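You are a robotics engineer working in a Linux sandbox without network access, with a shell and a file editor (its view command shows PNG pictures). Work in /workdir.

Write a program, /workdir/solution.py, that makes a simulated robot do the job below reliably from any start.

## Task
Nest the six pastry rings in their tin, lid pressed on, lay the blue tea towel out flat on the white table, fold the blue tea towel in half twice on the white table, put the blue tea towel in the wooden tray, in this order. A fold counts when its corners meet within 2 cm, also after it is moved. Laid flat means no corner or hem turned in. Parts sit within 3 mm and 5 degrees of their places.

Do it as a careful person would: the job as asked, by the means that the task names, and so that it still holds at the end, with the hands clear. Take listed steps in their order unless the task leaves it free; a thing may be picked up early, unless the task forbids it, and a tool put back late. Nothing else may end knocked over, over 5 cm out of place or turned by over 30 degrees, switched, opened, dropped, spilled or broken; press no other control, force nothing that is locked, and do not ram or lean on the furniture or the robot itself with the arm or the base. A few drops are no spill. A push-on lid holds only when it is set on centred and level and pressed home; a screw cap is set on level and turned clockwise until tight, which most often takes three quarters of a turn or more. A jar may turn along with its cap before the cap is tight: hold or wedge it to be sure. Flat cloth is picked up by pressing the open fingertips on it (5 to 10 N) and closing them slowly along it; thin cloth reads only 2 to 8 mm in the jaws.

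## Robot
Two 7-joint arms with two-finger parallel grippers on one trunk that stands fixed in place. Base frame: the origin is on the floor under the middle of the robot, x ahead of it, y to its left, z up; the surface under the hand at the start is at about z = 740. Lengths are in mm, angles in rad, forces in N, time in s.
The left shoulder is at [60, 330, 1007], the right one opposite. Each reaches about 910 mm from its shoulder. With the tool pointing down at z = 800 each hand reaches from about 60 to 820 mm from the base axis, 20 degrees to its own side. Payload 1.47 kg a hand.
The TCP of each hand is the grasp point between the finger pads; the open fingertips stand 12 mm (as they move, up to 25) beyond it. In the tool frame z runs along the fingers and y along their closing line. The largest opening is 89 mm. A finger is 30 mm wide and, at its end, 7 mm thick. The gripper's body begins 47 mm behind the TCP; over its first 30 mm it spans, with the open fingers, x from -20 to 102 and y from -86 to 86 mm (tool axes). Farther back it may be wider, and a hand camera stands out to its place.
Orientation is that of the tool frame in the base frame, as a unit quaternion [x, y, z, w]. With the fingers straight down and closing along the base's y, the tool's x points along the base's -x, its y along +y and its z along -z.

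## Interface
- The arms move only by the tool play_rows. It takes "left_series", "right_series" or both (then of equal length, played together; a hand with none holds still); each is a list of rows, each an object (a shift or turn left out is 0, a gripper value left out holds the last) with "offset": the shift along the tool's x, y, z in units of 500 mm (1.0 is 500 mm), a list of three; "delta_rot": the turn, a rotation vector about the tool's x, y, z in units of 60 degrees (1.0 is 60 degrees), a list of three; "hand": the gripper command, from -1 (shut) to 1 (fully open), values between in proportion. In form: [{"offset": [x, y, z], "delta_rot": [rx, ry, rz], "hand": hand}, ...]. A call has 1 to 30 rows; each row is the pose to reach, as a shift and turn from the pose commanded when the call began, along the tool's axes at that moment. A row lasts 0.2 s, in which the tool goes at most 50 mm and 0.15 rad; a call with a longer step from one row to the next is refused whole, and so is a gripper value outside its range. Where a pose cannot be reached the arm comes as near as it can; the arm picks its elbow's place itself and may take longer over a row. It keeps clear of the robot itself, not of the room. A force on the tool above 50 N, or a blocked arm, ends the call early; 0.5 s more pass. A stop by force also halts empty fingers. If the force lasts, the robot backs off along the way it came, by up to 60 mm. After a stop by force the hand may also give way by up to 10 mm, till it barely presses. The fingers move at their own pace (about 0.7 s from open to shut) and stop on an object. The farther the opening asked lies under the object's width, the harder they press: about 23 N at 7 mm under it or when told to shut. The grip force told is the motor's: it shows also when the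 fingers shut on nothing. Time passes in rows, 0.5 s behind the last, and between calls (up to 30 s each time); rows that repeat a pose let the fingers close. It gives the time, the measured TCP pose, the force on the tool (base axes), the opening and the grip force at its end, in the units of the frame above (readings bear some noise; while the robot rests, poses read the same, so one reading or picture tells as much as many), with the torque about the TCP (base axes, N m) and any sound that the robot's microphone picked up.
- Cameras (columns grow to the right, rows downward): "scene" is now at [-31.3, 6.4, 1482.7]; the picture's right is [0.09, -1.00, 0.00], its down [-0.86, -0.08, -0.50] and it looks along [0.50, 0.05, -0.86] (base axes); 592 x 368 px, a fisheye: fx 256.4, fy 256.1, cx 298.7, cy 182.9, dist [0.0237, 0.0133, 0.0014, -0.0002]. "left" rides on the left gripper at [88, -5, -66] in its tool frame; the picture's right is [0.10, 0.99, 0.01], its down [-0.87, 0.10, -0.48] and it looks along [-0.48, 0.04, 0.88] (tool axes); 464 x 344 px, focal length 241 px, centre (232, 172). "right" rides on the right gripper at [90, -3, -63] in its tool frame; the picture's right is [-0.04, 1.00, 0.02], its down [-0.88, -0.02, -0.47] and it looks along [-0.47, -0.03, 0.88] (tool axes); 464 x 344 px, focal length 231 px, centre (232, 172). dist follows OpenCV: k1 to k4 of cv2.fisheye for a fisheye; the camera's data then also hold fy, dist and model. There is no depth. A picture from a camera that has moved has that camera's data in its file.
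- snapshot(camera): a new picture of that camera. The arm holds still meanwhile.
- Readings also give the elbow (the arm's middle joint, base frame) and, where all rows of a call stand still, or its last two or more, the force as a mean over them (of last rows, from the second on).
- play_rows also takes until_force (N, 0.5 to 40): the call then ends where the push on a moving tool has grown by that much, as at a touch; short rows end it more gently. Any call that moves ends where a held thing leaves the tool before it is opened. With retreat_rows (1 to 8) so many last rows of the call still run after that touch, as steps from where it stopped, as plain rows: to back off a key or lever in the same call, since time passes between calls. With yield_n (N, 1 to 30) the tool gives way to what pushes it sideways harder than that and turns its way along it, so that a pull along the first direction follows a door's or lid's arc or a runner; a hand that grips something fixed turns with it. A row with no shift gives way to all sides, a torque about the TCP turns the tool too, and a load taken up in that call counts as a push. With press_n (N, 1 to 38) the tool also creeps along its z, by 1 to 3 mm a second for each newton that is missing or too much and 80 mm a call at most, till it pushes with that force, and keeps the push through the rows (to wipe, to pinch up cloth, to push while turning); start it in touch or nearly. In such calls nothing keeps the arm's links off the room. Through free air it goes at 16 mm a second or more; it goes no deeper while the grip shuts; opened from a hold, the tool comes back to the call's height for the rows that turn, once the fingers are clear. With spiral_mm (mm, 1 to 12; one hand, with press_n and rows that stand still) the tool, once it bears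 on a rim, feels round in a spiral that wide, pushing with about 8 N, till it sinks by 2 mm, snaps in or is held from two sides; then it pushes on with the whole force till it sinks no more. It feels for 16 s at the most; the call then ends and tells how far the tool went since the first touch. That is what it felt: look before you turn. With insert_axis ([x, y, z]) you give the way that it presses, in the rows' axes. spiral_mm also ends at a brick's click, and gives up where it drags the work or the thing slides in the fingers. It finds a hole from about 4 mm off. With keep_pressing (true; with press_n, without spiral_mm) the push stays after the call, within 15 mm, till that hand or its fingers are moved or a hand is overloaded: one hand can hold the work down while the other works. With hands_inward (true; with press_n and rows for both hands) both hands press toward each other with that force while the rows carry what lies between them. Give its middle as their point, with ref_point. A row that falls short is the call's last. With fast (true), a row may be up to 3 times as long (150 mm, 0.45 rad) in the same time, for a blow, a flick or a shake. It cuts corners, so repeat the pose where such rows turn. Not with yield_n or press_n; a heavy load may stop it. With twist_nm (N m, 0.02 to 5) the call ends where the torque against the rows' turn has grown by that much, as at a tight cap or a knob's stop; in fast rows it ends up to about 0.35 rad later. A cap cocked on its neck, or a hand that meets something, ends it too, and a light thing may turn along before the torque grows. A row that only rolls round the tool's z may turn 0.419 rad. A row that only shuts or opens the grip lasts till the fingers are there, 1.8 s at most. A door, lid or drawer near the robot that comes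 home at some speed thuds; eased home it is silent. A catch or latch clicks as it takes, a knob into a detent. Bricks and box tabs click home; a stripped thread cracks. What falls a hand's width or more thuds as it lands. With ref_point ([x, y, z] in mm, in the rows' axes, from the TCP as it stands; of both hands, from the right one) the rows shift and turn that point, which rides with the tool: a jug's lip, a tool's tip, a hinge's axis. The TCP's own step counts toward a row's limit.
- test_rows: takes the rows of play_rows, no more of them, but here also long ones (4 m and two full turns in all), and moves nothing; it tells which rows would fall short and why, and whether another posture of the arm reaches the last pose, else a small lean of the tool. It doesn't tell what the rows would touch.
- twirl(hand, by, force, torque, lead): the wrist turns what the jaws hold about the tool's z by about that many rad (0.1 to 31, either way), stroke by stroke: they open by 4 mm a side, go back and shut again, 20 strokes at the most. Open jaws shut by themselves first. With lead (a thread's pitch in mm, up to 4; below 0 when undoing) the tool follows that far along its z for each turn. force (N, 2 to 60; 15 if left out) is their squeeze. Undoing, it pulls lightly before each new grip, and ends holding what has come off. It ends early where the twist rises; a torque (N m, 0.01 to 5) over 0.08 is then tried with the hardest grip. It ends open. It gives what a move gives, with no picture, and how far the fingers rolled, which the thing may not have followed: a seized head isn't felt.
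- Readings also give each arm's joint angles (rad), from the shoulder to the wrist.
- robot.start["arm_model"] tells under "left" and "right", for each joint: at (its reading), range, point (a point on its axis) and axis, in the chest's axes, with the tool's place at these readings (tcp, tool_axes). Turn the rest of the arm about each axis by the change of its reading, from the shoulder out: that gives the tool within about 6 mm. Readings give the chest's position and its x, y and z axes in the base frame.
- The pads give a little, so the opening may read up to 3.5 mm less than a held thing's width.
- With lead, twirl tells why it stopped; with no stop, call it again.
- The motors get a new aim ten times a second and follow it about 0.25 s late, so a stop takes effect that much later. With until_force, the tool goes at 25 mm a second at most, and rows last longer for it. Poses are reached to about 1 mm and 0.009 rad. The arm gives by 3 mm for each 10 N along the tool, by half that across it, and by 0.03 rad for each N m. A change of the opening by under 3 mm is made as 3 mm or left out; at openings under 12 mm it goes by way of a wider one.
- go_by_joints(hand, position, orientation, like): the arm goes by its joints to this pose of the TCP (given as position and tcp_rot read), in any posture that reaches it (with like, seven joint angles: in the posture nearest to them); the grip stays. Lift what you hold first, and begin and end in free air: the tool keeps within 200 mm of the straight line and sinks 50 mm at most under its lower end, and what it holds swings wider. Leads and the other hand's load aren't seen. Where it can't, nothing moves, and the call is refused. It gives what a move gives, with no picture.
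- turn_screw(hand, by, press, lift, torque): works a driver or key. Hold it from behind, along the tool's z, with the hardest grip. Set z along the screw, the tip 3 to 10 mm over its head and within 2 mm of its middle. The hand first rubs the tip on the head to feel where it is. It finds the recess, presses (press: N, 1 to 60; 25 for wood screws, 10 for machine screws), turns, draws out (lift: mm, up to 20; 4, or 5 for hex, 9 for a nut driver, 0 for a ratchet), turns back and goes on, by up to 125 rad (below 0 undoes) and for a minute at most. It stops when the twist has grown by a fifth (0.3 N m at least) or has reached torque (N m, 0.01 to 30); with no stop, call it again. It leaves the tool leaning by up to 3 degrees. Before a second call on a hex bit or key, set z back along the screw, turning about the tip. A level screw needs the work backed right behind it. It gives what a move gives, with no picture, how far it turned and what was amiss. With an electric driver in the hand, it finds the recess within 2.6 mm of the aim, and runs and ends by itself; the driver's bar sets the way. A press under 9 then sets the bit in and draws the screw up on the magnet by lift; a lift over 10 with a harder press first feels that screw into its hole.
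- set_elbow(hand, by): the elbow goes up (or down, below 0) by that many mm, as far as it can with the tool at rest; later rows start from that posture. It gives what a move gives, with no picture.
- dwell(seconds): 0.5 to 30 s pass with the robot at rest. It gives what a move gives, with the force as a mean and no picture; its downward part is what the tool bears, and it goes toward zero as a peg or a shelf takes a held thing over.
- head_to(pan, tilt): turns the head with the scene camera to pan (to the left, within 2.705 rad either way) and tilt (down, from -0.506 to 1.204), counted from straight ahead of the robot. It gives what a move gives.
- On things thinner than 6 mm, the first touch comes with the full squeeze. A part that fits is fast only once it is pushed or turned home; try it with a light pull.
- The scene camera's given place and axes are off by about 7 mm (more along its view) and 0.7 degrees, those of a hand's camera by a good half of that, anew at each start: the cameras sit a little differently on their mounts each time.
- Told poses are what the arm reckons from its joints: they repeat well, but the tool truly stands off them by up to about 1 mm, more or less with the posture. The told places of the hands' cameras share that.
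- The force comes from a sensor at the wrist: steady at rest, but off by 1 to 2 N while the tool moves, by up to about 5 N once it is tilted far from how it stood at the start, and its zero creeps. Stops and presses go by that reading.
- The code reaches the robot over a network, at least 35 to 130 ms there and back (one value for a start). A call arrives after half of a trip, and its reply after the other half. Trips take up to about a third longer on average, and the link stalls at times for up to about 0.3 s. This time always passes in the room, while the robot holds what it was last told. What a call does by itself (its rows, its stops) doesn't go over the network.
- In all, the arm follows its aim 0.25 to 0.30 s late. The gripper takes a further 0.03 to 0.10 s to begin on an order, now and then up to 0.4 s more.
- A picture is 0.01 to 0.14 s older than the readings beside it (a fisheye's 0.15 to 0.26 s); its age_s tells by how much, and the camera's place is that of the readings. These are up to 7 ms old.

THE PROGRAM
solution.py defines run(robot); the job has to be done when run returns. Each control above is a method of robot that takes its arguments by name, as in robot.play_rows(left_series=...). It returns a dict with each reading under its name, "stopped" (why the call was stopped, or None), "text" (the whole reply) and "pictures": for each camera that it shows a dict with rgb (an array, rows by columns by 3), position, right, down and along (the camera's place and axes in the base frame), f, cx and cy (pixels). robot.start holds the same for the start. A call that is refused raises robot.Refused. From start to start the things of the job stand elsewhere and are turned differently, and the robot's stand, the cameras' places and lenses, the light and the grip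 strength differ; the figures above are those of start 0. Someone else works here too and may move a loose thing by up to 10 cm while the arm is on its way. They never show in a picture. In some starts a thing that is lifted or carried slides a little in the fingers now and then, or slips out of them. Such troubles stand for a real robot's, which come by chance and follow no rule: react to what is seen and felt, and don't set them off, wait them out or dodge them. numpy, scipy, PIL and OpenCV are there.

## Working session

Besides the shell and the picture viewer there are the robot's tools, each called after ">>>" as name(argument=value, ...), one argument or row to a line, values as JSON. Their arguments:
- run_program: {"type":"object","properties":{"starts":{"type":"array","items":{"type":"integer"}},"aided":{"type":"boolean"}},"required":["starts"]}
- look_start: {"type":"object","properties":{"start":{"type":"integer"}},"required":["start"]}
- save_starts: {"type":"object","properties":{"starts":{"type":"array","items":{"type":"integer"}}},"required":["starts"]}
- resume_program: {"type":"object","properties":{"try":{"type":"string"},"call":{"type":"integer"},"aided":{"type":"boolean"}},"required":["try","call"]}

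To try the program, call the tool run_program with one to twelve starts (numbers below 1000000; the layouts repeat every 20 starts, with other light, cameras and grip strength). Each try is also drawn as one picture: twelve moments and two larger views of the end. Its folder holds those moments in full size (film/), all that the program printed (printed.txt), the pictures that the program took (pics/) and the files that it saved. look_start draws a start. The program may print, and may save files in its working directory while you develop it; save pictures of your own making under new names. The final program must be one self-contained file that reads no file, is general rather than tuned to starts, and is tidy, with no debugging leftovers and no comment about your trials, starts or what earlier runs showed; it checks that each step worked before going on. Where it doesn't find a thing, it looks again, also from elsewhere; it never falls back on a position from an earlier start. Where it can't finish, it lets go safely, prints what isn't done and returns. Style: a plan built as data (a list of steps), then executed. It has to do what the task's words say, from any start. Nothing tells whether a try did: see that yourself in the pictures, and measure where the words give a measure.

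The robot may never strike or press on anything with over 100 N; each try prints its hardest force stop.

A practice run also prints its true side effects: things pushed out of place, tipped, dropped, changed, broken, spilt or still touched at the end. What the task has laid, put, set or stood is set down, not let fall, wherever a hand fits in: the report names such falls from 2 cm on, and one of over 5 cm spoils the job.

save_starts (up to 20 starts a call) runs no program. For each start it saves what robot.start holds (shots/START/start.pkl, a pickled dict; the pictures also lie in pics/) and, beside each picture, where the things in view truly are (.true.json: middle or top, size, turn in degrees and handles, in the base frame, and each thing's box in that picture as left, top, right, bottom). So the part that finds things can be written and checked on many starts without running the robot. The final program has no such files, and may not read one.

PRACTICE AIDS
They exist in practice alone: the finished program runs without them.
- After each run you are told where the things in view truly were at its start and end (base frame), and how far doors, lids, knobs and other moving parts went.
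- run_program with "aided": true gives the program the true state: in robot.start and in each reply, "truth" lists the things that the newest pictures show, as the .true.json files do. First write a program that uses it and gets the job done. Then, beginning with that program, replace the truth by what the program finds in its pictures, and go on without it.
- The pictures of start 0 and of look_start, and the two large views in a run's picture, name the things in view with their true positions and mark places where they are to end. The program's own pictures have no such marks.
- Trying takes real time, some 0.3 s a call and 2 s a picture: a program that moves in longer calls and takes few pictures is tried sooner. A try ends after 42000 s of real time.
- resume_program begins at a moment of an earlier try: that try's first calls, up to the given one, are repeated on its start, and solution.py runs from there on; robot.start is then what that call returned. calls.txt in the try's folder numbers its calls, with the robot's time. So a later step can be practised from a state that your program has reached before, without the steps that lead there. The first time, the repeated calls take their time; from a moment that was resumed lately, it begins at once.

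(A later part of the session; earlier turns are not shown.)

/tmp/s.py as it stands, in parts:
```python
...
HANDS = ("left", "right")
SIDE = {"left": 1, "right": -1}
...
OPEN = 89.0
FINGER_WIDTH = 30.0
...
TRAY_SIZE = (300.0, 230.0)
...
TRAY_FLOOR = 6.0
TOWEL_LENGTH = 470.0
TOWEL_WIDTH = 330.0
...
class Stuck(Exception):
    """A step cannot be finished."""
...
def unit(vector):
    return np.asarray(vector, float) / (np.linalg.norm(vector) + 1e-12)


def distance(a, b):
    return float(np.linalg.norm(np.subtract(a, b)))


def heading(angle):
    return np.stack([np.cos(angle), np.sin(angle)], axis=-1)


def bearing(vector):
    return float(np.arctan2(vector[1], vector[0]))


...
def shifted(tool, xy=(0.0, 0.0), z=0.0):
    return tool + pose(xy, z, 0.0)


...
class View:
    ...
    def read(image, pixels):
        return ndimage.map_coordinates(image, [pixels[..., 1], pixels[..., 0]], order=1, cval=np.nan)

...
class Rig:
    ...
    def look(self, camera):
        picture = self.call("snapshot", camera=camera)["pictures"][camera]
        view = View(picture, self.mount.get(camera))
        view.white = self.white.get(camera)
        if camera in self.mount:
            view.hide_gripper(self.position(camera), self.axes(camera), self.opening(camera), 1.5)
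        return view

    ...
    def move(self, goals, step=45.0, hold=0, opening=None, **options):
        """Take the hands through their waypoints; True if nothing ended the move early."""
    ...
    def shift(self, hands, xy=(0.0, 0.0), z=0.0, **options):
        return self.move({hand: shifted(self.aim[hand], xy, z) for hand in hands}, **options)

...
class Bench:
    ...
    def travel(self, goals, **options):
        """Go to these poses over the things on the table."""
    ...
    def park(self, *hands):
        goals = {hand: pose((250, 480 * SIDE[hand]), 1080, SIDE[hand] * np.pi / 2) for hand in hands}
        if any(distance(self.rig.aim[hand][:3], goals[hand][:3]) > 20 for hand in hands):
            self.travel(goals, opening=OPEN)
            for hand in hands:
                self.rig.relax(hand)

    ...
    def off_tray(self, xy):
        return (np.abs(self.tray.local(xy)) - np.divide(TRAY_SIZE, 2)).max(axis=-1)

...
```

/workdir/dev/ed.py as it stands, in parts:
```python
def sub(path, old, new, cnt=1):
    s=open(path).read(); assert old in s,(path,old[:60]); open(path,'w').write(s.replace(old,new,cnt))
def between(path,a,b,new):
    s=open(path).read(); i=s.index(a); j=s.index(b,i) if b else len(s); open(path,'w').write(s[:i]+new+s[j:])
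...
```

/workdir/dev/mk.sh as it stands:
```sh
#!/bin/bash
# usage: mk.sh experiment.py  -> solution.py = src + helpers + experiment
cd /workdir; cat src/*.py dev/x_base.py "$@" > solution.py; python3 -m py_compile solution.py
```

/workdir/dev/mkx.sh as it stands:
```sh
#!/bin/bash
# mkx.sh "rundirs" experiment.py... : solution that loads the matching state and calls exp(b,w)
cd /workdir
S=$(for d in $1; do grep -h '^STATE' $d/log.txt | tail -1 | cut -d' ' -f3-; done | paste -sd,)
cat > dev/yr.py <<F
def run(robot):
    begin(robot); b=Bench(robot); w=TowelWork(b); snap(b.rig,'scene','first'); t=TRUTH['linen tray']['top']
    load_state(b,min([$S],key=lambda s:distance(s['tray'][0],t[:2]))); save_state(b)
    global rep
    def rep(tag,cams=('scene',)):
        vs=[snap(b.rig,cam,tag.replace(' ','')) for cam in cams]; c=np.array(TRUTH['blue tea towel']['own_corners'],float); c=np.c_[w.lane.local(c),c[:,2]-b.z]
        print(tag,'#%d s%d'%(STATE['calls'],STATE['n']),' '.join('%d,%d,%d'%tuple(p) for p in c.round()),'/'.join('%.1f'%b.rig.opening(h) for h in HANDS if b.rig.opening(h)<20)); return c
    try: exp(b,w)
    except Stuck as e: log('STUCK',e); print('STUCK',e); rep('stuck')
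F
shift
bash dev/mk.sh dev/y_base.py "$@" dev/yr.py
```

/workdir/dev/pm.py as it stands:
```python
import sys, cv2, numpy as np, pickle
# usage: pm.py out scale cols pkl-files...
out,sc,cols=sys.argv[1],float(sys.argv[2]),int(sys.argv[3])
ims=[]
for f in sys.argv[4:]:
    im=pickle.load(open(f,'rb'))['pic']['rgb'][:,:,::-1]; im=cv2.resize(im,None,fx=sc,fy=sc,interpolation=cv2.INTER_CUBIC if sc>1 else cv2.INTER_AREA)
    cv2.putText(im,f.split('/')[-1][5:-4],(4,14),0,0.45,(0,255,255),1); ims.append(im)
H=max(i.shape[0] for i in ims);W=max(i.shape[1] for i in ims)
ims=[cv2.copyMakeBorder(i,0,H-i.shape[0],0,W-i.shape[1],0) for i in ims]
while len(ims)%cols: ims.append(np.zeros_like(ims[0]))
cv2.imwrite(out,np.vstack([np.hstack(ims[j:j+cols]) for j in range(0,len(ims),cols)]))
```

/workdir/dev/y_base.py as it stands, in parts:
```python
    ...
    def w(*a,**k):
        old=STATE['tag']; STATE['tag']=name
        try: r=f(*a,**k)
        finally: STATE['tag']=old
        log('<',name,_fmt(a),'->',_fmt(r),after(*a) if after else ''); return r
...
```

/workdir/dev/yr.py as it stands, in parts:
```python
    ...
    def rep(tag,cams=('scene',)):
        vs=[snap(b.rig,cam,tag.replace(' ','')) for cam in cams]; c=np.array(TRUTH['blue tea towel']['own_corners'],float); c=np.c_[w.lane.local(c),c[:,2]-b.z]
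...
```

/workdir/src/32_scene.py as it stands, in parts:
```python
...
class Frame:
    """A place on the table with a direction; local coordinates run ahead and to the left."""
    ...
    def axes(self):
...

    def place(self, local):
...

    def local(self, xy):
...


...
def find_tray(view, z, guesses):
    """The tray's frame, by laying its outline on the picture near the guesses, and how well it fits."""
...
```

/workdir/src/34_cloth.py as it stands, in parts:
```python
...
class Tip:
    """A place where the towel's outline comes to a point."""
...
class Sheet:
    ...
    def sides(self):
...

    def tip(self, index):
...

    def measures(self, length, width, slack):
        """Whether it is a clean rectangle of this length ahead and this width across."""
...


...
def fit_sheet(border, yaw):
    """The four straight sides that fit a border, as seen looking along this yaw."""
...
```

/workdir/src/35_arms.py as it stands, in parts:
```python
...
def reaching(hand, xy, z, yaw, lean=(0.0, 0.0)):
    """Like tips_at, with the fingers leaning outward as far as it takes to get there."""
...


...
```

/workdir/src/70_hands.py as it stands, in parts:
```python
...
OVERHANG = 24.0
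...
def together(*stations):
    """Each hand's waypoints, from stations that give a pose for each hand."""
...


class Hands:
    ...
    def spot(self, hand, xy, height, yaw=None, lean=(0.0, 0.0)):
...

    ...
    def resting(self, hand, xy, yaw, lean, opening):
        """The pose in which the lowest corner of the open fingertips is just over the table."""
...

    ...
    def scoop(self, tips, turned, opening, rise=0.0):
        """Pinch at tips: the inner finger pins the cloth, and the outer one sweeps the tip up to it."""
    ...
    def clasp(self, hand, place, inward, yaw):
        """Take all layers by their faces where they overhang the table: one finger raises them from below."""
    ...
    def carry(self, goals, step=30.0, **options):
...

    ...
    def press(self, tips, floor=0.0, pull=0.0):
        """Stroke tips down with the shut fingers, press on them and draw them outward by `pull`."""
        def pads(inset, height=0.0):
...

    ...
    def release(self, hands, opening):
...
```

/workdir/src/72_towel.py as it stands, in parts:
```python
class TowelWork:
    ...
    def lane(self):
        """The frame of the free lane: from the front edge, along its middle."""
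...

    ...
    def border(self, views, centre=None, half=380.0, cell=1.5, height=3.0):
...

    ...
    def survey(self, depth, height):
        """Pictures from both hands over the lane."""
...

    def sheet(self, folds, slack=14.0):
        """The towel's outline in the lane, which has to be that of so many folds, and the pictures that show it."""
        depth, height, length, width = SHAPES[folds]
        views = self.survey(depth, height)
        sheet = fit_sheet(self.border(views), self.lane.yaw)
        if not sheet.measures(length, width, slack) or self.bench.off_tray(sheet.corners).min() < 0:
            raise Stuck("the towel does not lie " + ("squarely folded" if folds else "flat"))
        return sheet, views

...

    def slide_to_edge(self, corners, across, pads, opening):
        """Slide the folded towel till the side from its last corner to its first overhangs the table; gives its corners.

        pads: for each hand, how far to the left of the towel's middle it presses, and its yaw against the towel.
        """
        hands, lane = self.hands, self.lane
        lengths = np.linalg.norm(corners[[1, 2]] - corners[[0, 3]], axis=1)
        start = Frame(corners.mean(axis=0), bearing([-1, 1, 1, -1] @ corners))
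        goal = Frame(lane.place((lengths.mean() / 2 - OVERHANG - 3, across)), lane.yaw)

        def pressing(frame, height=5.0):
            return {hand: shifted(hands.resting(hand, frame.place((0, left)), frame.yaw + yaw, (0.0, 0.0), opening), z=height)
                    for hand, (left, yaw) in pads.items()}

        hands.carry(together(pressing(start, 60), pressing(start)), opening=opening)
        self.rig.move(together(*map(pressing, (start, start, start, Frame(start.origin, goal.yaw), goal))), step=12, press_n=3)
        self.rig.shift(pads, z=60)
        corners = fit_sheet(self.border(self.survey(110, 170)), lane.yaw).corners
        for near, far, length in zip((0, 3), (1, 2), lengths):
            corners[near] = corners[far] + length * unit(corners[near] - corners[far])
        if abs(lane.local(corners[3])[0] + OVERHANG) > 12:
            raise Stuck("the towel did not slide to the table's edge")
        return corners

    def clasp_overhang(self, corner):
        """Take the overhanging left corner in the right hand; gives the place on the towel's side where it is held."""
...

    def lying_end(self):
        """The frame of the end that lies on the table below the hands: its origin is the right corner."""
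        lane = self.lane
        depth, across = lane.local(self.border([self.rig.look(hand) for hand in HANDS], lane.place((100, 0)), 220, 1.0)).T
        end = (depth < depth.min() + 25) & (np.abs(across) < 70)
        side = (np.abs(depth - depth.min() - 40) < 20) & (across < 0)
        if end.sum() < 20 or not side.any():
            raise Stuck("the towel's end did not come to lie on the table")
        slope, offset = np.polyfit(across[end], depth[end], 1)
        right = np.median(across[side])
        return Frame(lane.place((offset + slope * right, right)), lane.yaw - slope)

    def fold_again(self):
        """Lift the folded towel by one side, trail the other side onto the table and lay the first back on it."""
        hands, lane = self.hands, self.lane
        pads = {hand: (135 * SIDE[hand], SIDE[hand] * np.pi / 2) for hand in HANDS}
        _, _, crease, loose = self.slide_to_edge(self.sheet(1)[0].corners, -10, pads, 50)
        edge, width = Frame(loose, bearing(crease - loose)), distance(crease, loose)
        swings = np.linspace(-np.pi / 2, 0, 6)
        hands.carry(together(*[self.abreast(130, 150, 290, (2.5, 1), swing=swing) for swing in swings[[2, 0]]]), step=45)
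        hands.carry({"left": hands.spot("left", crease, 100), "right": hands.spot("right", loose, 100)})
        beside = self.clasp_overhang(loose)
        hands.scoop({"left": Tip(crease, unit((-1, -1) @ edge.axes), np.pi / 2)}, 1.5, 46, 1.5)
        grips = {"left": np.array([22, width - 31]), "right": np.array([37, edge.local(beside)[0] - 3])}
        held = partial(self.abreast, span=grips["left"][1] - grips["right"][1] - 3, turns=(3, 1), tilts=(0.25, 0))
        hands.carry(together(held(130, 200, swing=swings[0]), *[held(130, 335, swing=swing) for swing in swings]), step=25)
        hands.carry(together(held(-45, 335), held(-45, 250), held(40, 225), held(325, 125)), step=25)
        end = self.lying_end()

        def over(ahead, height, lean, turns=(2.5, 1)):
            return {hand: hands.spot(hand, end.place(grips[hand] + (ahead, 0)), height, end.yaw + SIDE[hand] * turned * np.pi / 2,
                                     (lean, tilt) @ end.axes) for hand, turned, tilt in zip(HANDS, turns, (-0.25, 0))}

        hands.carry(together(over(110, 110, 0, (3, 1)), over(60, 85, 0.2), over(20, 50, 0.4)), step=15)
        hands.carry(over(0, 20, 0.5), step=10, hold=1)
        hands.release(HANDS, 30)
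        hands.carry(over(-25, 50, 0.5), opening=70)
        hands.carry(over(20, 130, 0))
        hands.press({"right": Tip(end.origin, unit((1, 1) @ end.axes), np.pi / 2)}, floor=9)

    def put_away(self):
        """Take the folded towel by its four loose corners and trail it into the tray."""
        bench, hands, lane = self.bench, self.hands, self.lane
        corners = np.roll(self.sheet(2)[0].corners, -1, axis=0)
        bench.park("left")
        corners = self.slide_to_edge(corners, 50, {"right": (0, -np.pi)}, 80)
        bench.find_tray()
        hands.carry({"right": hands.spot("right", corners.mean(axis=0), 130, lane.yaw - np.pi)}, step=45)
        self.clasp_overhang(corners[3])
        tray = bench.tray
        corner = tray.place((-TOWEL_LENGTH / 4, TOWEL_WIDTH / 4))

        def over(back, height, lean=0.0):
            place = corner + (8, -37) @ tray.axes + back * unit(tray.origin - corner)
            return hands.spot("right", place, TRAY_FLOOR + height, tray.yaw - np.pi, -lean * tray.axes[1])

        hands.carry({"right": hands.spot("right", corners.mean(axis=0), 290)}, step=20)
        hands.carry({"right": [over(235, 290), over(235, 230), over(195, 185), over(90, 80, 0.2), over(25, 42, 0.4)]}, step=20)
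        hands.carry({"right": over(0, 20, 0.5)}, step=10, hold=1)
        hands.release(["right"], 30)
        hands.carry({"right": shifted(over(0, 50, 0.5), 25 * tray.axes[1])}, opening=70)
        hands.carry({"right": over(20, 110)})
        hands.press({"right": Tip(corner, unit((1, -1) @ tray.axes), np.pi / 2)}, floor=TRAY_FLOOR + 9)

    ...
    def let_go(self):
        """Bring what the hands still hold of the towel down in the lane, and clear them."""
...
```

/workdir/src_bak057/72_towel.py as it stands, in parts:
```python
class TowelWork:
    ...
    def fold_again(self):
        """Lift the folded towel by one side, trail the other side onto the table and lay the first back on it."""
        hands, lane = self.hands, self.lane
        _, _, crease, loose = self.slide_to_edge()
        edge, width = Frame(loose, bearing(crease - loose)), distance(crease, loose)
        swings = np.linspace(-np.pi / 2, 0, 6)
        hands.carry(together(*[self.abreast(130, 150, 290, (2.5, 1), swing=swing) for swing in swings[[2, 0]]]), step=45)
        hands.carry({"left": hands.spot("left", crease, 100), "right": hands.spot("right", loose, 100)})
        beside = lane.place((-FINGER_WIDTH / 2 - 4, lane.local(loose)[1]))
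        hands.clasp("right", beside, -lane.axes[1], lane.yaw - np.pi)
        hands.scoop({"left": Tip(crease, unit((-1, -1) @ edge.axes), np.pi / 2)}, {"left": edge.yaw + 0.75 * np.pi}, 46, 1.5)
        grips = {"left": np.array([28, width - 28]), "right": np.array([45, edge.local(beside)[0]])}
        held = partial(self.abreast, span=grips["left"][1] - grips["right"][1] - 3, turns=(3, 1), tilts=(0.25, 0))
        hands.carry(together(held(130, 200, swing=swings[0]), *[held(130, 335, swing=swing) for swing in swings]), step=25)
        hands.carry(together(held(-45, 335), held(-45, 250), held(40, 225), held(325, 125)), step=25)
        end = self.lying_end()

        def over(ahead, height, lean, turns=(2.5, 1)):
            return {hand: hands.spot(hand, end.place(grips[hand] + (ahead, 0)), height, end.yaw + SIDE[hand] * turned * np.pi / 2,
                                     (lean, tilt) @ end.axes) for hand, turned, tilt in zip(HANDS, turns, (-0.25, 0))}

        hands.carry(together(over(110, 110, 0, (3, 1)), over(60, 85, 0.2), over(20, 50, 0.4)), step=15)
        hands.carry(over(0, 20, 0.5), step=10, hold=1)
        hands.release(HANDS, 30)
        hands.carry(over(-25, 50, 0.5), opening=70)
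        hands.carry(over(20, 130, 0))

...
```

```bash
cd /workdir && cat src/50_bench.py src/60_tin.py dev/x_base.py
```

```text
# ---------------------------------------------------------------- getting to know the table

SWEEPS = ((90, 240), (170, 350), (20, 290))  # depths behind the front edge at which the hands look
CLEAR = 115.0  # a TCP this far over the table passes over everything on it


class Bench:
    """The table and where things stand on it."""

    def __init__(self, robot):
        self.rig = Rig(robot)
        self.z = ROUGH_TABLE_Z
        self.grid = Grid((150, -750), (1050, 750), 5.0)
        self.cloth = np.zeros(self.grid.shape, bool)
        self.table = self.tray = self.tin = None
        self.parts = []

    def travel(self, goals, **options):
        """Go to these poses over the things on the table."""
        ways = {}
        for hand, goal in goals.items():
            ways[hand] = np.array([self.rig.aim[hand], goal, goal])
            ways[hand][:2, 2] = np.maximum(ways[hand][:2, 2], self.z + CLEAR)
        if not self.rig.move(ways, **options):
            raise Stuck("an arm did not get to its place")

    def park(self, *hands):
        goals = {hand: pose((250, 480 * SIDE[hand]), 1080, SIDE[hand] * np.pi / 2) for hand in hands}
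        if any(distance(self.rig.aim[hand][:3], goals[hand][:3]) > 20 for hand in hands):
            self.travel(goals, opening=OPEN)
            for hand in hands:
                self.rig.relax(hand)

    def sweep(self, depths):
        """Pictures from both hands as they pass along the table."""
        views = {hand: [] for hand in HANDS}
        for depth, way in zip(depths, (1, -1)):
            for middle in (155, 5, -145)[::way]:
                self.rig.move({hand: reaching(hand, self.table.place((depth, middle + 175 * SIDE[hand])),
                                              self.z + 175, SIDE[hand] * np.pi / 2) for hand in HANDS}, hold=1)
                for hand in HANDS:
                    views[hand].append(self.rig.look(hand))
        return views

    def calibrate(self):
        """Find how the hand cameras sit, from their own fingers against the table."""
        fits = {hand: [] for hand in HANDS}
        for depth, middle in ((90, 155), (90, 5), (180, 80), (240, -60)):
            self.travel({hand: pose(self.table.place((depth, middle + 175 * SIDE[hand])), self.z + 200,
                                    SIDE[hand] * np.pi / 2) for hand in HANDS}, opening=OPEN)
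            for hand in HANDS:
                view = self.rig.look(hand)
                fits[hand].append(fit_mount(view, self.rig.position(hand), self.rig.axes(hand), self.rig.opening(hand)))
                self.rig.mount[hand] = max(fits[hand], key=lambda fit: fit[1])[0]
            if all(max(share for _, share in fits[hand]) > 0.9 for hand in HANDS):
                break

    def note(self, views):
        """Take stock of the parts and of the cloths in a sweep's pictures."""
        parts, votes = [], np.zeros(self.grid.shape)
        for view in views["left"] + views["right"]:
            below = view.position[:2] + 110 * unit(view.axes[2, :2])
            parts += spot_parts(view, Grid.around(below, 230, 1.0), self.z)
            red, blue = view.tints()
            dyed, seen = view.sample(at(self.grid.xy, self.z + 20), np.maximum(blue, 0) - red)
            votes += np.where(dyed > 0.22, 1.0, -1.0) * seen
        self.parts = [part for part in distinct(parts) if self.table.local(part.centre)[0] > -20]
        self.cloth = ndimage.binary_opening(ndimage.binary_closing(votes > 0, iterations=3), iterations=2)
        self.cloth &= self.table.local(self.grid.xy)[..., 0] > 30

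    def off_tray(self, xy):
        return (np.abs(self.tray.local(xy)) - np.divide(TRAY_SIZE, 2)).max(axis=-1)

    def room(self, xy, without=None):
        """How far places lie from the cloths, the tray and the parts."""
        xy = np.asarray(xy)
        gaps = [self.grid.sample(ndimage.distance_transform_edt(~self.cloth) * self.grid.cell, xy), self.off_tray(xy)]
        gaps += [np.linalg.norm(xy - part.centre, axis=-1) - part.radius for part in self.parts if part is not without]
        return np.min(gaps, axis=0)

    def bare_spot(self, near):
        """A free place on the table that both hands reach."""
        xy = self.grid.xy.reshape(-1, 2)
        stretch = np.max([np.linalg.norm(xy - SHOULDER[hand], axis=1) for hand in HANDS], axis=0)
        room = np.minimum(self.room(xy), self.table.local(xy)[:, 0] - 10)
        effort = 0.05 * np.linalg.norm(xy - near, axis=1) + np.maximum(stretch - EASY_REACH + 20, 0)
        return xy[np.argmax(np.minimum(room, 70) - effort)]

    def touch_table(self):
        rig, spot = self.rig, self.bare_spot(self.table.place((150, 0)))
        self.park("right")
        self.travel({"left": tips_at(spot, self.z + 50, np.pi / 2)}, opening=0)
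        for rise, step in ((0, 5.0), (4, 1.0)):
            rig.shift(["left"], z=rise)
            if rig.go("left", tips_at(spot, self.z - 25, np.pi / 2), step=step, until_force=3):
                raise Stuck("the table was not felt")
        felt = rig.position("left")[2] - fingertip(0)
        if abs(felt - self.z) > 18:
            raise Stuck("something lay where the table was to be felt")
        self.z = felt

    def find_tray(self):
        """The tray, roughly from the head and then closely from the right hand."""
        guesses = [Frame(self.table.place((depth, side)), self.table.yaw + yaw) for depth in range(140, 540, 20)
                   for side in range(-800, 200, 20) for yaw in (-0.3, -0.15, 0, 0.15, 0.3)]
        self.park(*HANDS)
        rough, _ = find_tray(self.rig.look("scene"), self.z, guesses)
        self.travel({"right": reaching("right", rough.place((-20, 20)), self.z + 260, rough.yaw - np.pi / 2)})
        self.tray, score = find_tray(self.rig.look("right"), self.z, [rough])
        if score < 0.45:
            raise Stuck("the tray was not found")

    def explore(self):
        self.rig.call("head_to", pan=0.0, tilt=0.9)
        self.park(*HANDS)
        self.table = find_front_edge([self.rig.look("scene")], self.z)
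        self.find_tray()
        self.calibrate()
        views = self.sweep(SWEEPS[0])
        self.rig.white = {hand: np.median([table_white(view) for view in views[hand]], axis=0) for hand in HANDS}
        self.note(views)
        self.touch_table()
        self.table = find_front_edge(views["left"] + views["right"], self.z)
        self.note(views)


# ---------------------------------------------------------------- the rings and the lid

GRIP_DEPTH = 9.0
CARRY = 45.0  # a carried part's lower edge, over the table
AHEAD = 50.0  # the TCP stands this far beyond a part that its camera looks at
TIN_YAW = np.pi / 2
CENTRED = 1.6


class TinWork:
    """Nests the rings and closes the tin. The left hand does it; the right one hands over far parts."""

    def __init__(self, bench):
        self.bench, self.rig = bench, bench.rig
        self.tin = None
        self.hollow = np.zeros(2)  # the innermost ring's centre, from the tin's

    def grip_yaw(self, hand, part):
        """The yaw at which the fingers, and the camera's view, are freest of the part's neighbours."""
        half = grip_radius(part.radius)
        fingers = [(x, side * (half + y)) for x in (-15, 0, 15) for y in (2, 10, 22) for side in (1, -1)]
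        yaws = np.array(yaw_choices(hand, part.centre, self.rig.aim[hand][3], np.pi / 12))
        room = self.bench.room([Frame(part.centre, yaw).place(fingers + [(-half - 30, 0)]) for yaw in yaws], part)
        room = np.minimum(room, 12)
        return yaws[np.argmax(room.min(axis=1) + room.mean(axis=1) - np.abs(yaws - self.rig.aim[hand][3]))]

    def inspect(self, part):
        """Look at a part from close by: the part as it is now, and the hand that stands over it."""
        bench = self.bench
        for _ in range(3):
            near = distance(part.centre, SHOULDER["left"]) < EASY_REACH or part.centre[1] > 0
            hand = "left" if near or part.radius == TIN_RADIUS else "right"
            yaw = TIN_YAW if part.radius == TIN_RADIUS else self.grip_yaw(hand, part)
            bench.park(OTHER[hand])
            bench.travel({hand: reaching(hand, part.centre + 0.7 * AHEAD * heading(yaw), bench.z + 90, yaw)}, opening=OPEN)
            expected = part
            seen = spot_parts(self.rig.look(hand), Grid.around(expected.centre, 150, 0.7), bench.z)
            part = min(seen, key=lambda other: distance(other.centre, expected.centre), default=None)
            bench.parts = distinct(seen + [old for old in bench.parts if distance(old.centre, expected.centre) > 55])
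            if part is None or distance(part.centre, expected.centre) > 40:
                break
            if distance(part.centre, expected.centre) < 8 and part.radius == expected.radius and part in bench.parts:
                return part, hand
        return None, None

    def locate(self, radius):
        """The part with this radius, and the hand over it; the table is searched again if it has gone."""
        bench = self.bench
        for depths in (None, *SWEEPS):
            if depths:
                bench.park(*HANDS)
                bench.note(bench.sweep(depths))
            tried = []
            for _ in range(4):
                likely = [part for part in bench.parts if abs(part.radius - radius) < 5
                          and (part.radius == LID_RADIUS) == (radius == LID_RADIUS)
                          and all(distance(part.centre, place) > 15 for place in tried)]
                if likely:
                    best = max(likely, key=lambda part: part.score - 0.15 * abs(part.radius - radius))
                    tried.append(best.centre)
                    part, hand = self.inspect(best)
                    if part and part.radius == radius:
                        return part, hand
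        raise Stuck("a part was not found")

    def holding(self, hand, radius):
        return -4.5 < self.rig.opening(hand) - 2 * grip_radius(radius) < 2.5

    def grip_pose(self, radius, xy, lift, yaw):
        """The pose that holds a part with its lower edge this far over the table."""
        top = KNOB_TOP if radius == LID_RADIUS else RING_HEIGHT
        return tips_at(xy, self.bench.z + lift + top - GRIP_DEPTH, yaw, opening=2 * grip_radius(radius))

    def pick(self, hand, part):
        rig, width = self.rig, 2 * grip_radius(part.radius)
        grip = self.grip_pose(part.radius, part.centre, 0, rig.aim[hand][3])
        rig.go(hand, shifted(grip, z=60), shifted(grip, z=GRIP_DEPTH + 16), step=25, opening=width + 13)
        if not rig.go(hand, grip, step=5, until_force=6):
            raise Stuck("the fingers met something beside a part")
        rig.grip([hand], width - 8)
        if not self.holding(hand, part.radius):
            rig.grip([hand], width + 13)
        rig.go(hand, shifted(grip, z=CARRY), step=20)
        if not self.holding(hand, part.radius):
            raise Stuck("a part was not in the grip")

    def carry(self, hand, part, xy, yaw):
        """Carry a part low over the table, round the cloths and away from the edge."""
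        bench, start, goal = self.bench, self.rig.aim[hand], self.grip_pose(part.radius, xy, CARRY, yaw)
        bends = Grid.around((start + goal) / 2, 180, 30).xy.reshape(-1, 2)
        ways = np.concatenate([np.linspace(start[:2], bends, 15), np.linspace(bends, goal[:2], 15)])
        gaps = bench.grid.sample(ndimage.distance_transform_edt(~bench.cloth) * bench.grid.cell, ways)
        crowded = np.maximum(part.radius + 25 - np.minimum(gaps, bench.table.local(ways)[..., 0]), 0).sum(axis=0)
        bend = (start + goal) / 2
        bend[:2] = bends[np.argmin(crowded + np.linalg.norm(np.diff(ways, axis=0), axis=-1).sum(axis=0))]
        arrived = self.rig.go(hand, bend, goal, step=30, hold=1)
        part.centre = self.rig.position(hand)[:2]
        if not (arrived and self.holding(hand, part.radius)):
            raise Stuck("a part did not arrive in the grip")

    def set_down(self, hand, part):
        rig, spot = self.rig, self.bench.bare_spot(part.centre)
        self.carry(hand, part, spot, SIDE[hand] * np.pi / 2)
        rig.shift([hand], z=-CARRY - 1, step=4, until_force=3)
        rig.grip([hand], 2 * grip_radius(part.radius) + 13)
        rig.shift([hand], z=60)

    def fetch(self, radius):
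        """Bring a part over the tin in the left hand."""
        self.tin = self.tin or self.locate(TIN_RADIUS)[0]
        part, hand = self.locate(radius)
        self.pick(hand, part)
        if hand == "right":
            self.set_down(hand, part)
            return self.fetch(radius)
        self.carry(hand, part, self.tin.centre + AHEAD * heading(TIN_YAW), TIN_YAW)
        centre, score = trace_tin(self.rig.look(hand), self.tin.centre, self.bench.z, 4.0)
        if score < 0.33:
            self.set_down(hand, part)
            raise Stuck("the tin was no longer in its place")
        self.tin.centre = centre
        return part

    def lower_into_tin(self, part, entry, seat, lift, slack):
        """Let a part in at one place and down to another; if it jams, put it back on the table."""
        rig = self.rig
        over, inside, down = (self.grip_pose(part.radius, xy, height, TIN_YAW) for xy, height in
                              ((entry, TIN_HEIGHT + 5), (entry, max(lift, RING_HEIGHT - 2)), (seat, lift)))
        rig.go("left", shifted(over, z=3), step=25)
        rig.follow("left", 0.0)
        rig.go("left", over, inside, down, step=3, until_force=4)
        if not self.holding("left", part.radius):
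            raise Stuck("a part left the grip over the tin")
        if rig.position("left")[2] > down[2] + slack:
            rig.go("left", shifted(over, z=3), step=20)
            self.set_down("left", part)
            raise Stuck("a part did not go into its place")
        self.bench.parts.remove(part)

    def look_at_tin(self):
        place = self.tin.centre + AHEAD * heading(TIN_YAW)
        self.rig.go("left", shifted(self.rig.aim["left"], z=20), pose(place, self.bench.z + 95, TIN_YAW), step=30, hold=1)
        return self.rig.look("left")

    def measure_nested(self, radius):
        """Whether this ring is the innermost one on the tin's floor; notes where it stands."""
        view = self.look_at_tin()
        self.tin.centre, _ = trace_tin(view, self.tin.centre, self.bench.z, 5.0)
        traces = {size: trace_nested(view, self.tin.centre, size, self.bench.z + TIN_FLOOR)
                  for size in RING_RADII if 0 <= size - radius < 5}
        centre, score = traces[radius]
        nested = score >= max(0.17, *(other for _, other in traces.values()))
        if nested:
            self.hollow = centre - self.tin.centre
        return nested

    def centre_ring(self, radius, overshoot):
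        """Dip a corner of the shut fingers into the innermost ring and push it to the middle."""
        tilt, depth, ahead = 0.75, 3.0, heading(TIN_YAW)
        section = Frame(np.zeros(2), TIN_YAW).place(rectangle((2 * depth, 2 * FINGER_THICKNESS)))
        push = -unit(self.hollow)
        reach = overshoot + min(np.sqrt((corner @ push) ** 2 + (radius - WALL) ** 2 - corner @ corner) - corner @ push
                                for corner in section)

        def corner_at(offset, z):
            middle = self.tin.centre + offset + FINGER_WIDTH / 2 * np.cos(tilt) * -ahead
            top = self.bench.z + TIN_FLOOR + RING_HEIGHT
            return tips_at(middle, top + z + FINGER_WIDTH / 2 * np.sin(tilt), TIN_YAW, -tilt * ahead)

        self.rig.go("left", corner_at(self.hollow, 25), corner_at(self.hollow, 8), opening=0)
        self.rig.follow("left", 0.0)
        self.rig.go("left", corner_at(self.hollow, -depth), corner_at(reach * push, -depth), step=2, until_force=4)
        self.rig.go("left", corner_at((reach - 1) * push, 25), step=15)

    def nest(self, radius):
        if self.tin is None:
            self.tin, _ = self.locate(TIN_RADIUS)
            nested = self.measure_nested(radius)
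        else:
            nested = False
        if not nested:
            ring = self.fetch(radius)
            entry = self.tin.centre + self.hollow
            seat = entry - self.hollow * min(1.0, 1.0 / (np.linalg.norm(self.hollow) + 1e-9))
            fits = np.hypot(radius + 3.5 + FINGER_THICKNESS, FINGER_WIDTH / 2) < TIN_RADIUS - WALL
            tips = 1.0 + (TIN_FLOOR + RING_HEIGHT if fits else TIN_HEIGHT)
            self.lower_into_tin(ring, entry, seat, tips + GRIP_DEPTH - RING_HEIGHT, 8.0)
            self.rig.grip(["left"], 2 * radius + 5)
        for overshoot in (0.6, 1.1, 1.6, 1.0):
            if not self.measure_nested(radius):
                raise Stuck("the ring does not stand in the tin")
            if np.linalg.norm(self.hollow) < CENTRED:
                return
            self.centre_ring(radius, overshoot)
        raise Stuck("the ring stays off centre")

    def close(self):
        rig, lid = self.rig, self.fetch(LID_RADIUS)
        self.lower_into_tin(lid, self.tin.centre, self.tin.centre, LID_SEAT, 4.0)
        for force in (14, 22, 30, 38, 38):
            rig.shift(["left"], hold=7, press_n=force)
            if "snap" in rig.now["text"]:
                break
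        else:
            rig.shift(["left"], z=20, step=10)
            self.bench.parts.append(lid)
            self.set_down("left", lid)
            raise Stuck("the lid did not snap on")
        self.bench.tin = self.tin
        rig.grip(["left"], 45)
        rig.shift(["left"], z=60)

    def let_go(self):
        """Set down what a hand still holds, and forget where the tin stood."""
        self.tin = None
        for hand in HANDS:
            if self.rig.now[f"{hand}_grasp_force"] > 5 and self.rig.opening(hand) > 10:
                self.rig.shift([hand], z=40)
                self.set_down(hand, Part(self.rig.position(hand)[:2], self.rig.opening(hand) / 2, 0.0))


def grip_radius(radius):
    return KNOB_RADIUS if radius == LID_RADIUS else radius


# ---- experiment helpers (never in the final program)
import time, pickle
LOG=open('log.txt','w')
def log(*a): print(*a,file=LOG,flush=True)
def r1(a): return np.round(np.asarray(a,float),1).tolist()
TRUTH={}
_call=Rig.call
STATE=dict(n=0,calls=0,tag='')
def call(self,control,**kw):
    t=time.time(); r=_call(self,control,**kw); STATE['calls']+=1
    for th in (r.get('truth') or []): TRUTH[th['name']]=th
    if control=='snapshot':
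        STATE['n']+=1
        pickle.dump(dict(pic=r['pictures'][kw['camera']],truth=r.get('truth'),mount=self.mount.get(kw['camera']),white=self.white.get(kw['camera']),now={k:v for k,v in self.now.items() if k not in('pictures','truth')}),open('snap_%03d_%s_%s.pkl'%(STATE['n'],kw['camera'],STATE['tag']),'wb'))
        log('  #%d snap %d %s'%(STATE['calls'],STATE['n'],kw['camera']))
    elif 'left_position' in r:
        hs=[h for h in HANDS if h+'_series' in kw or kw.get('hand')==h]
        log('  #%d'%STATE['calls'],control[:4],len(kw.get(hs[0]+'_series',[])) if hs else '',{k:v for k,v in kw.items() if 'series' not in k and k not in('like','orientation')} or '','t=%.0f real %.1f'%(r['time'],time.time()-t),(r['stopped'] or '')[-110:-40],'REACH '+r['text'][max(0,r['text'].find('out of reach')-40):][:230] if 'out of reach' in r['text'] else '','HEARD '+r['text'].split('heard')[1][:20] if 'heard' in r['text'] else '',*[(h[0],r1(r[h+'_position']),r[h+'_contact_force'],r[h+'_gripper_width']) for h in hs])
    return r
Rig.call=call
def snap(g,cam,tag=''):
    STATE['tag']=tag; v=g.look(cam); STATE['tag']=''; return v
def towel(tag=''):
    t=TRUTH['blue tea towel']; c=np.array(t['own_corners'])
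    log('TOWEL',tag,c.astype(int).tolist(),'open',t['lies_open'],'top',t['top_z'],'sides',[int(distance(c[i],c[(i+1)%4])) for i in range(4)],{k:v for k,v in t.items() if k not in('name','centre','corners','own_corners','lies_open','top_z','box')})
    return c
def begin(robot):
    for th in (robot.start.get('truth') or []): TRUTH[th['name']]=th
    return Rig(robot)
_paths=Rig.paths
def paths(self,goals,step,hold=0):
    P=_paths(self,goals,step,hold); n=len(next(iter(P.values())))
    Q={h:P.get(h,[self.aim[h]]*n) for h in HANDS}
    c=min(clearance(a,b) for a,b in zip(Q['left'],Q['right'])); sl=min(arm_slack(h,t) for h in P for t in P[h])
    if c<25 or sl<-6: log('  ! clearance %.0f slack %.0f'%(c,sl))
    return P
Rig.paths=paths
```

```bash
cd /workdir && cat dev/ed.py && cat > /tmp/e1.py <<'E'
exec(open('dev/ed.py').read())
between(T,'    def slide_to_edge(','    def lying_end(','''    def slide(self, corners, goal, pads, opening):
        """Press lightly on the folded towel, and turn and slide it till its middle has this frame.

        pads: for each hand, how far to the left of the towel's middle it presses.
        """
        start = Frame(corners.mean(axis=0), bearing([-1, 1, 1, -1] @ corners))

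        def pressing(frame, height=5.0):
            return {hand: shifted(self.hands.resting(hand, frame.place((0, left)), frame.yaw + SIDE[hand] * np.pi / 2,
                                                     (0.0, 0.0), opening), z=height) for hand, left in pads.items()}

        self.hands.carry(together(pressing(start, 60), pressing(start)), opening=opening)
        self.rig.move(together(*map(pressing, (start, start, start, Frame(start.origin, goal.yaw), goal))), step=12, press_n=3)
        self.rig.shift(pads, z=60)

    def slide_to_edge(self):
        """Slide the once folded towel till its loose ends overhang the table; gives its corners."""
        lane, (sheet, _) = self.lane, self.sheet(1)
        lengths = sheet.sides[::2]
        goal = Frame(lane.place((lengths.mean() / 2 - OVERHANG - 3, -10)), lane.yaw)
        self.slide(sheet.corners, goal, {hand: 135 * SIDE[hand] for hand in HANDS}, 50)
        corners = fit_sheet(self.border(self.survey(110, 170)), lane.yaw).corners
        for near, far, length in zip((0, 3), (1, 2), lengths):
            corners[near] = corners[far] + length * unit(corners[near] - corners[far])
        if abs(lane.local(corners[3])[0] + OVERHANG) > 12:
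            raise Stuck("the towel did not slide to the table's edge")
        return corners

''')
sub(T,'''        pads = {hand: (135 * SIDE[hand], SIDE[hand] * np.pi / 2) for hand in HANDS}
        _, _, crease, loose = self.slide_to_edge(self.sheet(1)[0].corners, -10, pads, 50)
''','''        _, _, crease, loose = self.slide_to_edge()
''')
sub(T,'''        beside = self.clasp_overhang(loose)
''','''        beside = lane.place((-FINGER_WIDTH / 2 - 4, lane.local(loose)[1]))
        hands.clasp("right", beside, -lane.axes[1], lane.yaw - np.pi)
''')
between(T,'    def put_away(','    def let_go(','''    def folded_at(self, across, floor=0.0):
        """The twice folded towel's outline, this far to the left of the tray's middle; notes where the tray is now."""
        bench, tray = self.bench, self.bench.tray
        bench.travel({"right": reaching("right", tray.place((0, 30 + across / 2)), bench.z + 230, tray.yaw - np.pi / 2)},
                     hold=1, opening=OPEN)
        view = self.rig.look("right")
        bench.note_tray(view, tray)
        return fit_sheet(self.border([view], tray.place((0, across)), 260, height=floor + 5), tray.yaw)

    def put_away(self):
        """Slide the folded towel up to the tray, and draw it in over the side by the middle of its crease."""
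        bench, hands = self.bench, self.hands
        beside = TRAY_SIZE[1] / 2 + TOWEL_WIDTH / 4 + 45
        bench.find_tray()
        bench.park("right")
        sheet, _ = self.sheet(2)
        bench.park("left")
        self.slide(sheet.corners, Frame(bench.tray.place((0, beside)), bench.tray.yaw - np.pi / 2), {"right": 0}, 80)
        near, far = self.folded_at(beside).corners[:2]
        tray, crease = bench.tray, Tip((near + far) / 2, heading(bearing(far - near) + np.pi / 2), np.pi)
        if distance(tray.local(crease.place), (0, beside - TOWEL_WIDTH / 4)) > 22:
            raise Stuck("the towel did not slide up to the tray")
        hands.scoop({"right": crease}, 2, 56, 4.0)
        hands.carry({"right": [hands.spot("right", tray.place((0, across)), TRAY_FLOOR + height, tray.yaw - np.pi, -lean * tray.axes[1])
                               for across, height, lean in ((180, 85, 0.2), (130, 90, 0.2), (80, 85, 0.2), (30, 70, 0.2),
                                                            (-15, 50, 0.3), (-45, 18, 0.4))]}, step=8)
        hands.release(["right"], 30)
        self.rig.shift(["right"], z=35, opening=60)
        sheet = self.folded_at(0, TRAY_FLOOR)
        for index in (3, 2):
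            hands.press({"right": sheet.tip(index)}, floor=TRAY_FLOOR + 9)

    def check_put_away(self):
        sheet = self.folded_at(0, TRAY_FLOOR)
        if not sheet.measures(TOWEL_LENGTH / 2, TOWEL_WIDTH / 2, 16) or self.bench.off_tray(sheet.corners).max() > 0:
            raise Stuck("the towel does not lie folded in the tray")

''')
sub(B,'''        self.tray, score = find_tray(self.rig.look("right"), self.z, [rough])
        if score < 0.45:
            raise Stuck("the tray was not found")
''','''        self.note_tray(self.rig.look("right"), rough)

    def note_tray(self, view, expected):
        tray, score = find_tray(view, self.z, [expected])
        if score < 0.45:
            raise Stuck("the tray was not found")
        self.tray = tray
''')
E
python3 /tmp/e1.py && cat src/32_scene.py && cat dev/lg.py
```

```text
def sub(path, old, new, cnt=1):
    s=open(path).read(); assert old in s,(path,old[:60]); open(path,'w').write(s.replace(old,new,cnt))
def between(path,a,b,new):
    s=open(path).read(); i=s.index(a); j=s.index(b,i) if b else len(s); open(path,'w').write(s[:i]+new+s[j:])
H='src/70_hands.py'; T='src/72_towel.py'; C='src/34_cloth.py'; B='src/50_bench.py'; P='src/90_plan.py'; R='src/40_rig.py'; TIN='src/60_tin.py'
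# ---------------------------------------------------------------- the table and the tray


@dataclass
class Frame:
    """A place on the table with a direction; local coordinates run ahead and to the left."""
    origin: np.ndarray
    yaw: float

    @property
    def axes(self):
        return heading(self.yaw + np.array([0, np.pi / 2]))

    def place(self, local):
        return self.origin + np.asarray(local, float) @ self.axes

    def local(self, xy):
        return (np.asarray(xy, float)[..., :2] - self.origin) @ self.axes.T


def rectangle(size):
    """Corners about the origin, counter-clockwise from the near right one."""
    return np.array([(-1, -1), (1, -1), (1, 1), (-1, 1)]) * np.asarray(size) / 2


def find_front_edge(views, z):
    """The table's frame: its origin lies on the front edge, straight ahead of the robot."""
    depths, across = np.arange(170.0, 450.0, 2.0), np.arange(-260.0, 400.0, 6.0)
    yaws = np.radians(np.arange(-14, 14.1, 0.25))
    rise = np.zeros((len(yaws), len(depths)))
    for row, yaw in zip(rise, yaws):
        points = at(depths[:, None, None] * [1, 0] + across[:, None] * heading(yaw + np.pi / 2), z)
        for colours, seen in (view.sample(points) for view in views):
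            slope = ndimage.gaussian_filter1d(brightness(colours), 1.5, axis=0, order=1)
            row += (np.tanh(30 * slope) * seen).sum(axis=1)
    yaw, depth = np.unravel_index(rise.argmax(), rise.shape)
    return Frame(np.array([depths[depth], 0.0]), yaws[yaw])


def find_tray(view, z, guesses):
    """The tray's frame, by laying its outline on the picture near the guesses, and how well it fits."""
    red, blue = view.tints()
    wood = (red - blue - brightness(view.rgb)).astype(np.float32)
    corners = rectangle(TRAY_SIZE)
    sides = np.linspace(corners, np.roll(corners, -1, axis=0), 14)[1:-1].reshape(-1, 2)
    normals = np.tile([(0, -1), (1, 0), (0, 1), (-1, 0)], (12, 1))

    def fit(values, band):
        spin = np.exp(1j * values[:, 2:])
        points, outward = (np.stack([(part @ [1, 1j] * spin).real, (part @ [1, 1j] * spin).imag], axis=-1)
                           for part in (sides, normals))
        points = points + values[:, None, :2]
        height = z + TRAY_HEIGHT * (((points - view.position[:2]) * outward).sum(axis=-1) > 0)
        (inner, seen), (outer, _) = (view.sample(at(points + way * outward, height), wood) for way in (-band, band))
        return (np.tanh(2.5 * (inner - outer)) * seen).mean(axis=1)

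    values = np.array([[*guess.origin, guess.yaw] for guess in guesses])
    steps = np.mgrid[-2:3, -2:3, -2:3].reshape(3, -1).T * [1, 1, 1 / 150]
    for band in (14.0, 8.0, 5.0, 3.0):
        values = (values[np.argsort(-fit(values, 1.7 * band))[:4], None] + 0.6 * band * steps).reshape(-1, 3)
    scores = fit(values, 4.0)
    return Frame(values[scores.argmax(), :2], values[scores.argmax(), 2]), float(scores.max())


import sys,re,ast,numpy as np
# compact log in lane coordinates
exec(open('/workdir/dev/common.py').read())
def lane_of(d):
    S=[l for l in open(d+'/log.txt') if l.startswith('STATE')]
    if not S: return None,None
    s=ast.literal_eval(S[0].split(' ',2)[2]); tab=Frame(np.array(s['table'][0]),s['table'][1]); tray=Frame(np.array(s['tray'][0]),s['tray'][1])
    left=tab.local(s['tin'])[1]-37; right=tab.local(tray.place(rectangle(TRAY_SIZE)))[:,1].max()
    return Frame(tab.place((0,max((left+right)/2,left-220))),tab.yaw),s['z']
def loc(lane,z,c): c=np.array(c,float); return ' '.join('%d,%d,%d'%(*np.round(lane.local(p)),round(p[2]-z)) for p in c)
if __name__=='__main__':
  for d in sys.argv[1:]:
    lane,z=lane_of(d); print('==',d); on=False; call=''; sn=''
    if lane is None: continue
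    for l in open(d+'/log.txt'):
        on|=l.startswith('STATE')
        m=re.match(r'  #(\d+)( snap (\d+))?',l)
        if m:
            call=m[1]; sn=m[3] or sn
            if on and re.search('left the tool|force on the tool|blocked',l): print('   ',re.sub(r'\s+',' ',l)[:200])
        if on and 'out of reach' in l: print('   #'+call,l.split(' ')[0],l[l.find('(row'):][:80].strip())
        if not on or not re.match('<|STUCK|STEP|TOWEL',l) or re.match('< (take_tip|take_any|take_low|open|lay|fold|sheet|put|check|hang |take_dia|take_short|take_next|find_tray|slide)|TOWEL hang',l): continue
        l=l.strip().replace('(., ','').replace(' -> None','').replace(', ',',').replace('< ','').replace(' {}','')
        if l.startswith('hanging'): l=l.split('TOWEL')[0]
        l=re.sub(r'Tip\((\[.*?\])',lambda m:'(%d,%d'%tuple(lane.local(eval(m[1]))),l)
        l=re.sub(r'Frame\((\[.*?\]) (.*?)\)',lambda m:'F(%.0f,%.0f %.1f)'%(*lane.local(eval(m[1])),float(m[2])-np.degrees(lane.yaw)),l)
        l=re.sub(r'\(array.*?Sheet\((\[\[.*?\]\])',lambda m:' '.join('%.0f,%.0f'%tuple(p) for p in lane.local(np.array(eval(m[1]))+0.5*np.sign(eval(m[1])))),l)
        l=re.sub(r'TOWEL([^\[]*)(\[\[.*?\]\])',lambda m:'T'+m[1]+loc(lane,z,eval(m[2])),l)
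        l=re.sub(r',\{(left|right):[-0-9.]+(,right:[-0-9.]+)?\}','',l).replace('.00','').replace('left','L').replace('right','R')
        if l.startswith('gather'): l='gather '+l.split()[-1]
        print('s'+sn,l[:190])
```

```bash
cd /workdir && cat > /tmp/e1.py <<'E'
exec(open('dev/ed.py').read())
sub(T,'''        bench.park("right")
        sheet, _ = self.sheet(2)''','''        sheet, _ = self.sheet(2)''')
sub(T,'''        if not sheet.measures(length, width, slack) or''','''        if folds == 2 and sheet.sides[0] > sheet.sides[1]:  # already turned toward the tray
            sheet.corners = np.roll(sheet.corners, 1, axis=0)
        if not sheet.measures(length, width, slack) or''')
E
python3 /tmp/e1.py && cat > dev/z17.py <<'E'
def exp(b,w):
    w.put_away(); rep('end',('right',)); w.check_put_away(); rep('end',('right',))
E
bash dev/mkx.sh runs/051_start8 dev/z17.py
```

```text
(no output)
```

>>> resume_program(
  try="058_start8",
  call=337,
  aided=true,
)

```text
start 8: the program ran to its end; ended at 709 s after 35 calls; force stops 0; side effects: none; picture: runs/063_start8/film.png
truly, at the start (base frame, mm): smallest pastry ring middle [474.0, 29.0, 749.0], turned -151.0 degrees; very small pastry ring middle [306.0, 112.0, 749.0], turned 53.0 degrees; small pastry ring middle [300.0, -129.0, 749.0], turned 176.0 degrees; medium pastry ring middle [362.0, 27.0, 749.0], turned 71.0 degrees; large pastry ring middle [490.0, -241.0, 749.0], turned -107.0 degrees; largest pastry ring middle [308.0, -233.0, 749.0], turned 128.0 degrees; tin lid middle [352.0, 178.0, 748.0], turned 179.0 degrees; blue tea towel middle [499.0, -67.0, 759.0], its own corners [[614.0, 8.0, 740.0], [578.0, -75.0, 742.0], [382.0, -146.0, 735.0], [582.0,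 -14.0, 783.0]], 16% lying open; white table top [566.0, 264.0, 734.0], turned -90.0 degrees; linen tray top [441.0, -435.0, 740.0], turned -87.0 degrees; ring tin middle [479.0, 169.0, 753.0], turned -139.0 degrees; green t-shirt middle [456.0, 444.0, 763.0], its own corners (two of the hem, then the upper outer ends) [[508.0, 386.0, 736.0], [419.0, 423.0, 736.0], [519.0, 503.0, 736.0], [503.0, 461.0, 771.0]], the middle of its top edge [492.0, 469.0, 764.0], 22% lying open; wooden tray middle [441.0, -435.0, 749.0], turned -87.0 degrees
truly, at the end (base frame, mm): tin lid middle [481.0, 170.0, 779.0], turned 179.0 degrees; blue tea towel middle [445.0, -430.0, 745.0], its own corners [[327.0, -372.0, 754.0], [329.0, -354.0, 746.0], [333.0, -349.0, 746.0], [327.0, -371.0, 752.0]], 27% lying open; white table top [566.0, 264.0, 734.0], turned -90.0 degrees; linen tray top [441.0, -435.0, 740.0], turned -87.0 degrees; wooden tray middle [441.0, -435.0, 749.0], turned -87.0 degrees; green t-shirt middle [456.0, 444.0, 763.0], its own corners (two of the hem, then the upper outer ends) [[508.0, 386.0, 736.0], [419.0, 423.0, 736.0], [519.0, 503.0, 736.0], [503.0, 461.0, 771.0]], the middle of its top edge [492.0, 469.0, 764.0], 22% lying open
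end #32 s8 102,-283,19 104,-265,11 108,-260,11 102,-282,17 0.0
STUCK the towel does not lie folded in the tray
stuck #35 s10 102,-285,19 104,-267,11 108,-262,11 102,-284,17
```

```bash
cd /workdir && python3 dev/lg.py runs/063_start8; ls runs/063_start8/*.pkl; python3 dev/pm.py view/a.png 1 3 runs/063_start8/snap_00{4,5,6,7,9}*.pkl
```

```text
== runs/063_start8
s5 fit_sheet 87,-105 258,-109 259,130 91,127 sides[171,238,168,231] flaw7.8) T 91,-103,13 95,-104,5 83,-99,1 96,-103,11 open 0.26
s6 fit_sheet 90,-199 331,-176 321,-116 98,-103 sides[241,61,223,95] flaw7.7) T 86,-32,14 85,-33,6 89,-20,1 86,-34,12 open 0.26
s6 scoop {R:(210,-187 to96 a3.14)},2,56,4) (88.50,4.20)
s7 fit_sheet 108,-447 348,-425 345,-257 103,-263 sides[241,168,241,183] flaw13.9) T 102,-287,19 104,-269,12 107,-265,11 101,-286,18 open 0.26
s7 press {R:(103,-263 to-43 a1.57)}) (88.50,0)
s7 press {R:(344,-256 to-133 a1.57)}) (88.50,0)
s9 fit_sheet 108,-446 348,-424 345,-257 103,-264 sides[241,167,240,182] flaw11.7) T 102,-287,19 104,-269,11 108,-264,11 102,-286,17 open 0.27
s9 STUCK the towel does not lie folded in the tray
runs/063_start8/snap_001_scene_first.pkl
runs/063_start8/snap_002_scene_find_tray.pkl
runs/063_start8/snap_003_right_find_tray.pkl
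runs/063_start8/snap_004_left_sheet.pkl
runs/063_start8/snap_005_right_sheet.pkl
runs/063_start8/snap_006_right_folded_at.pkl
runs/063_start8/snap_007_right_folded_at.pkl
runs/063_start8/snap_008_right_end.pkl
runs/063_start8/snap_009_right_folded_at.pkl
runs/063_start8/snap_010_scene_stuck.pkl
```

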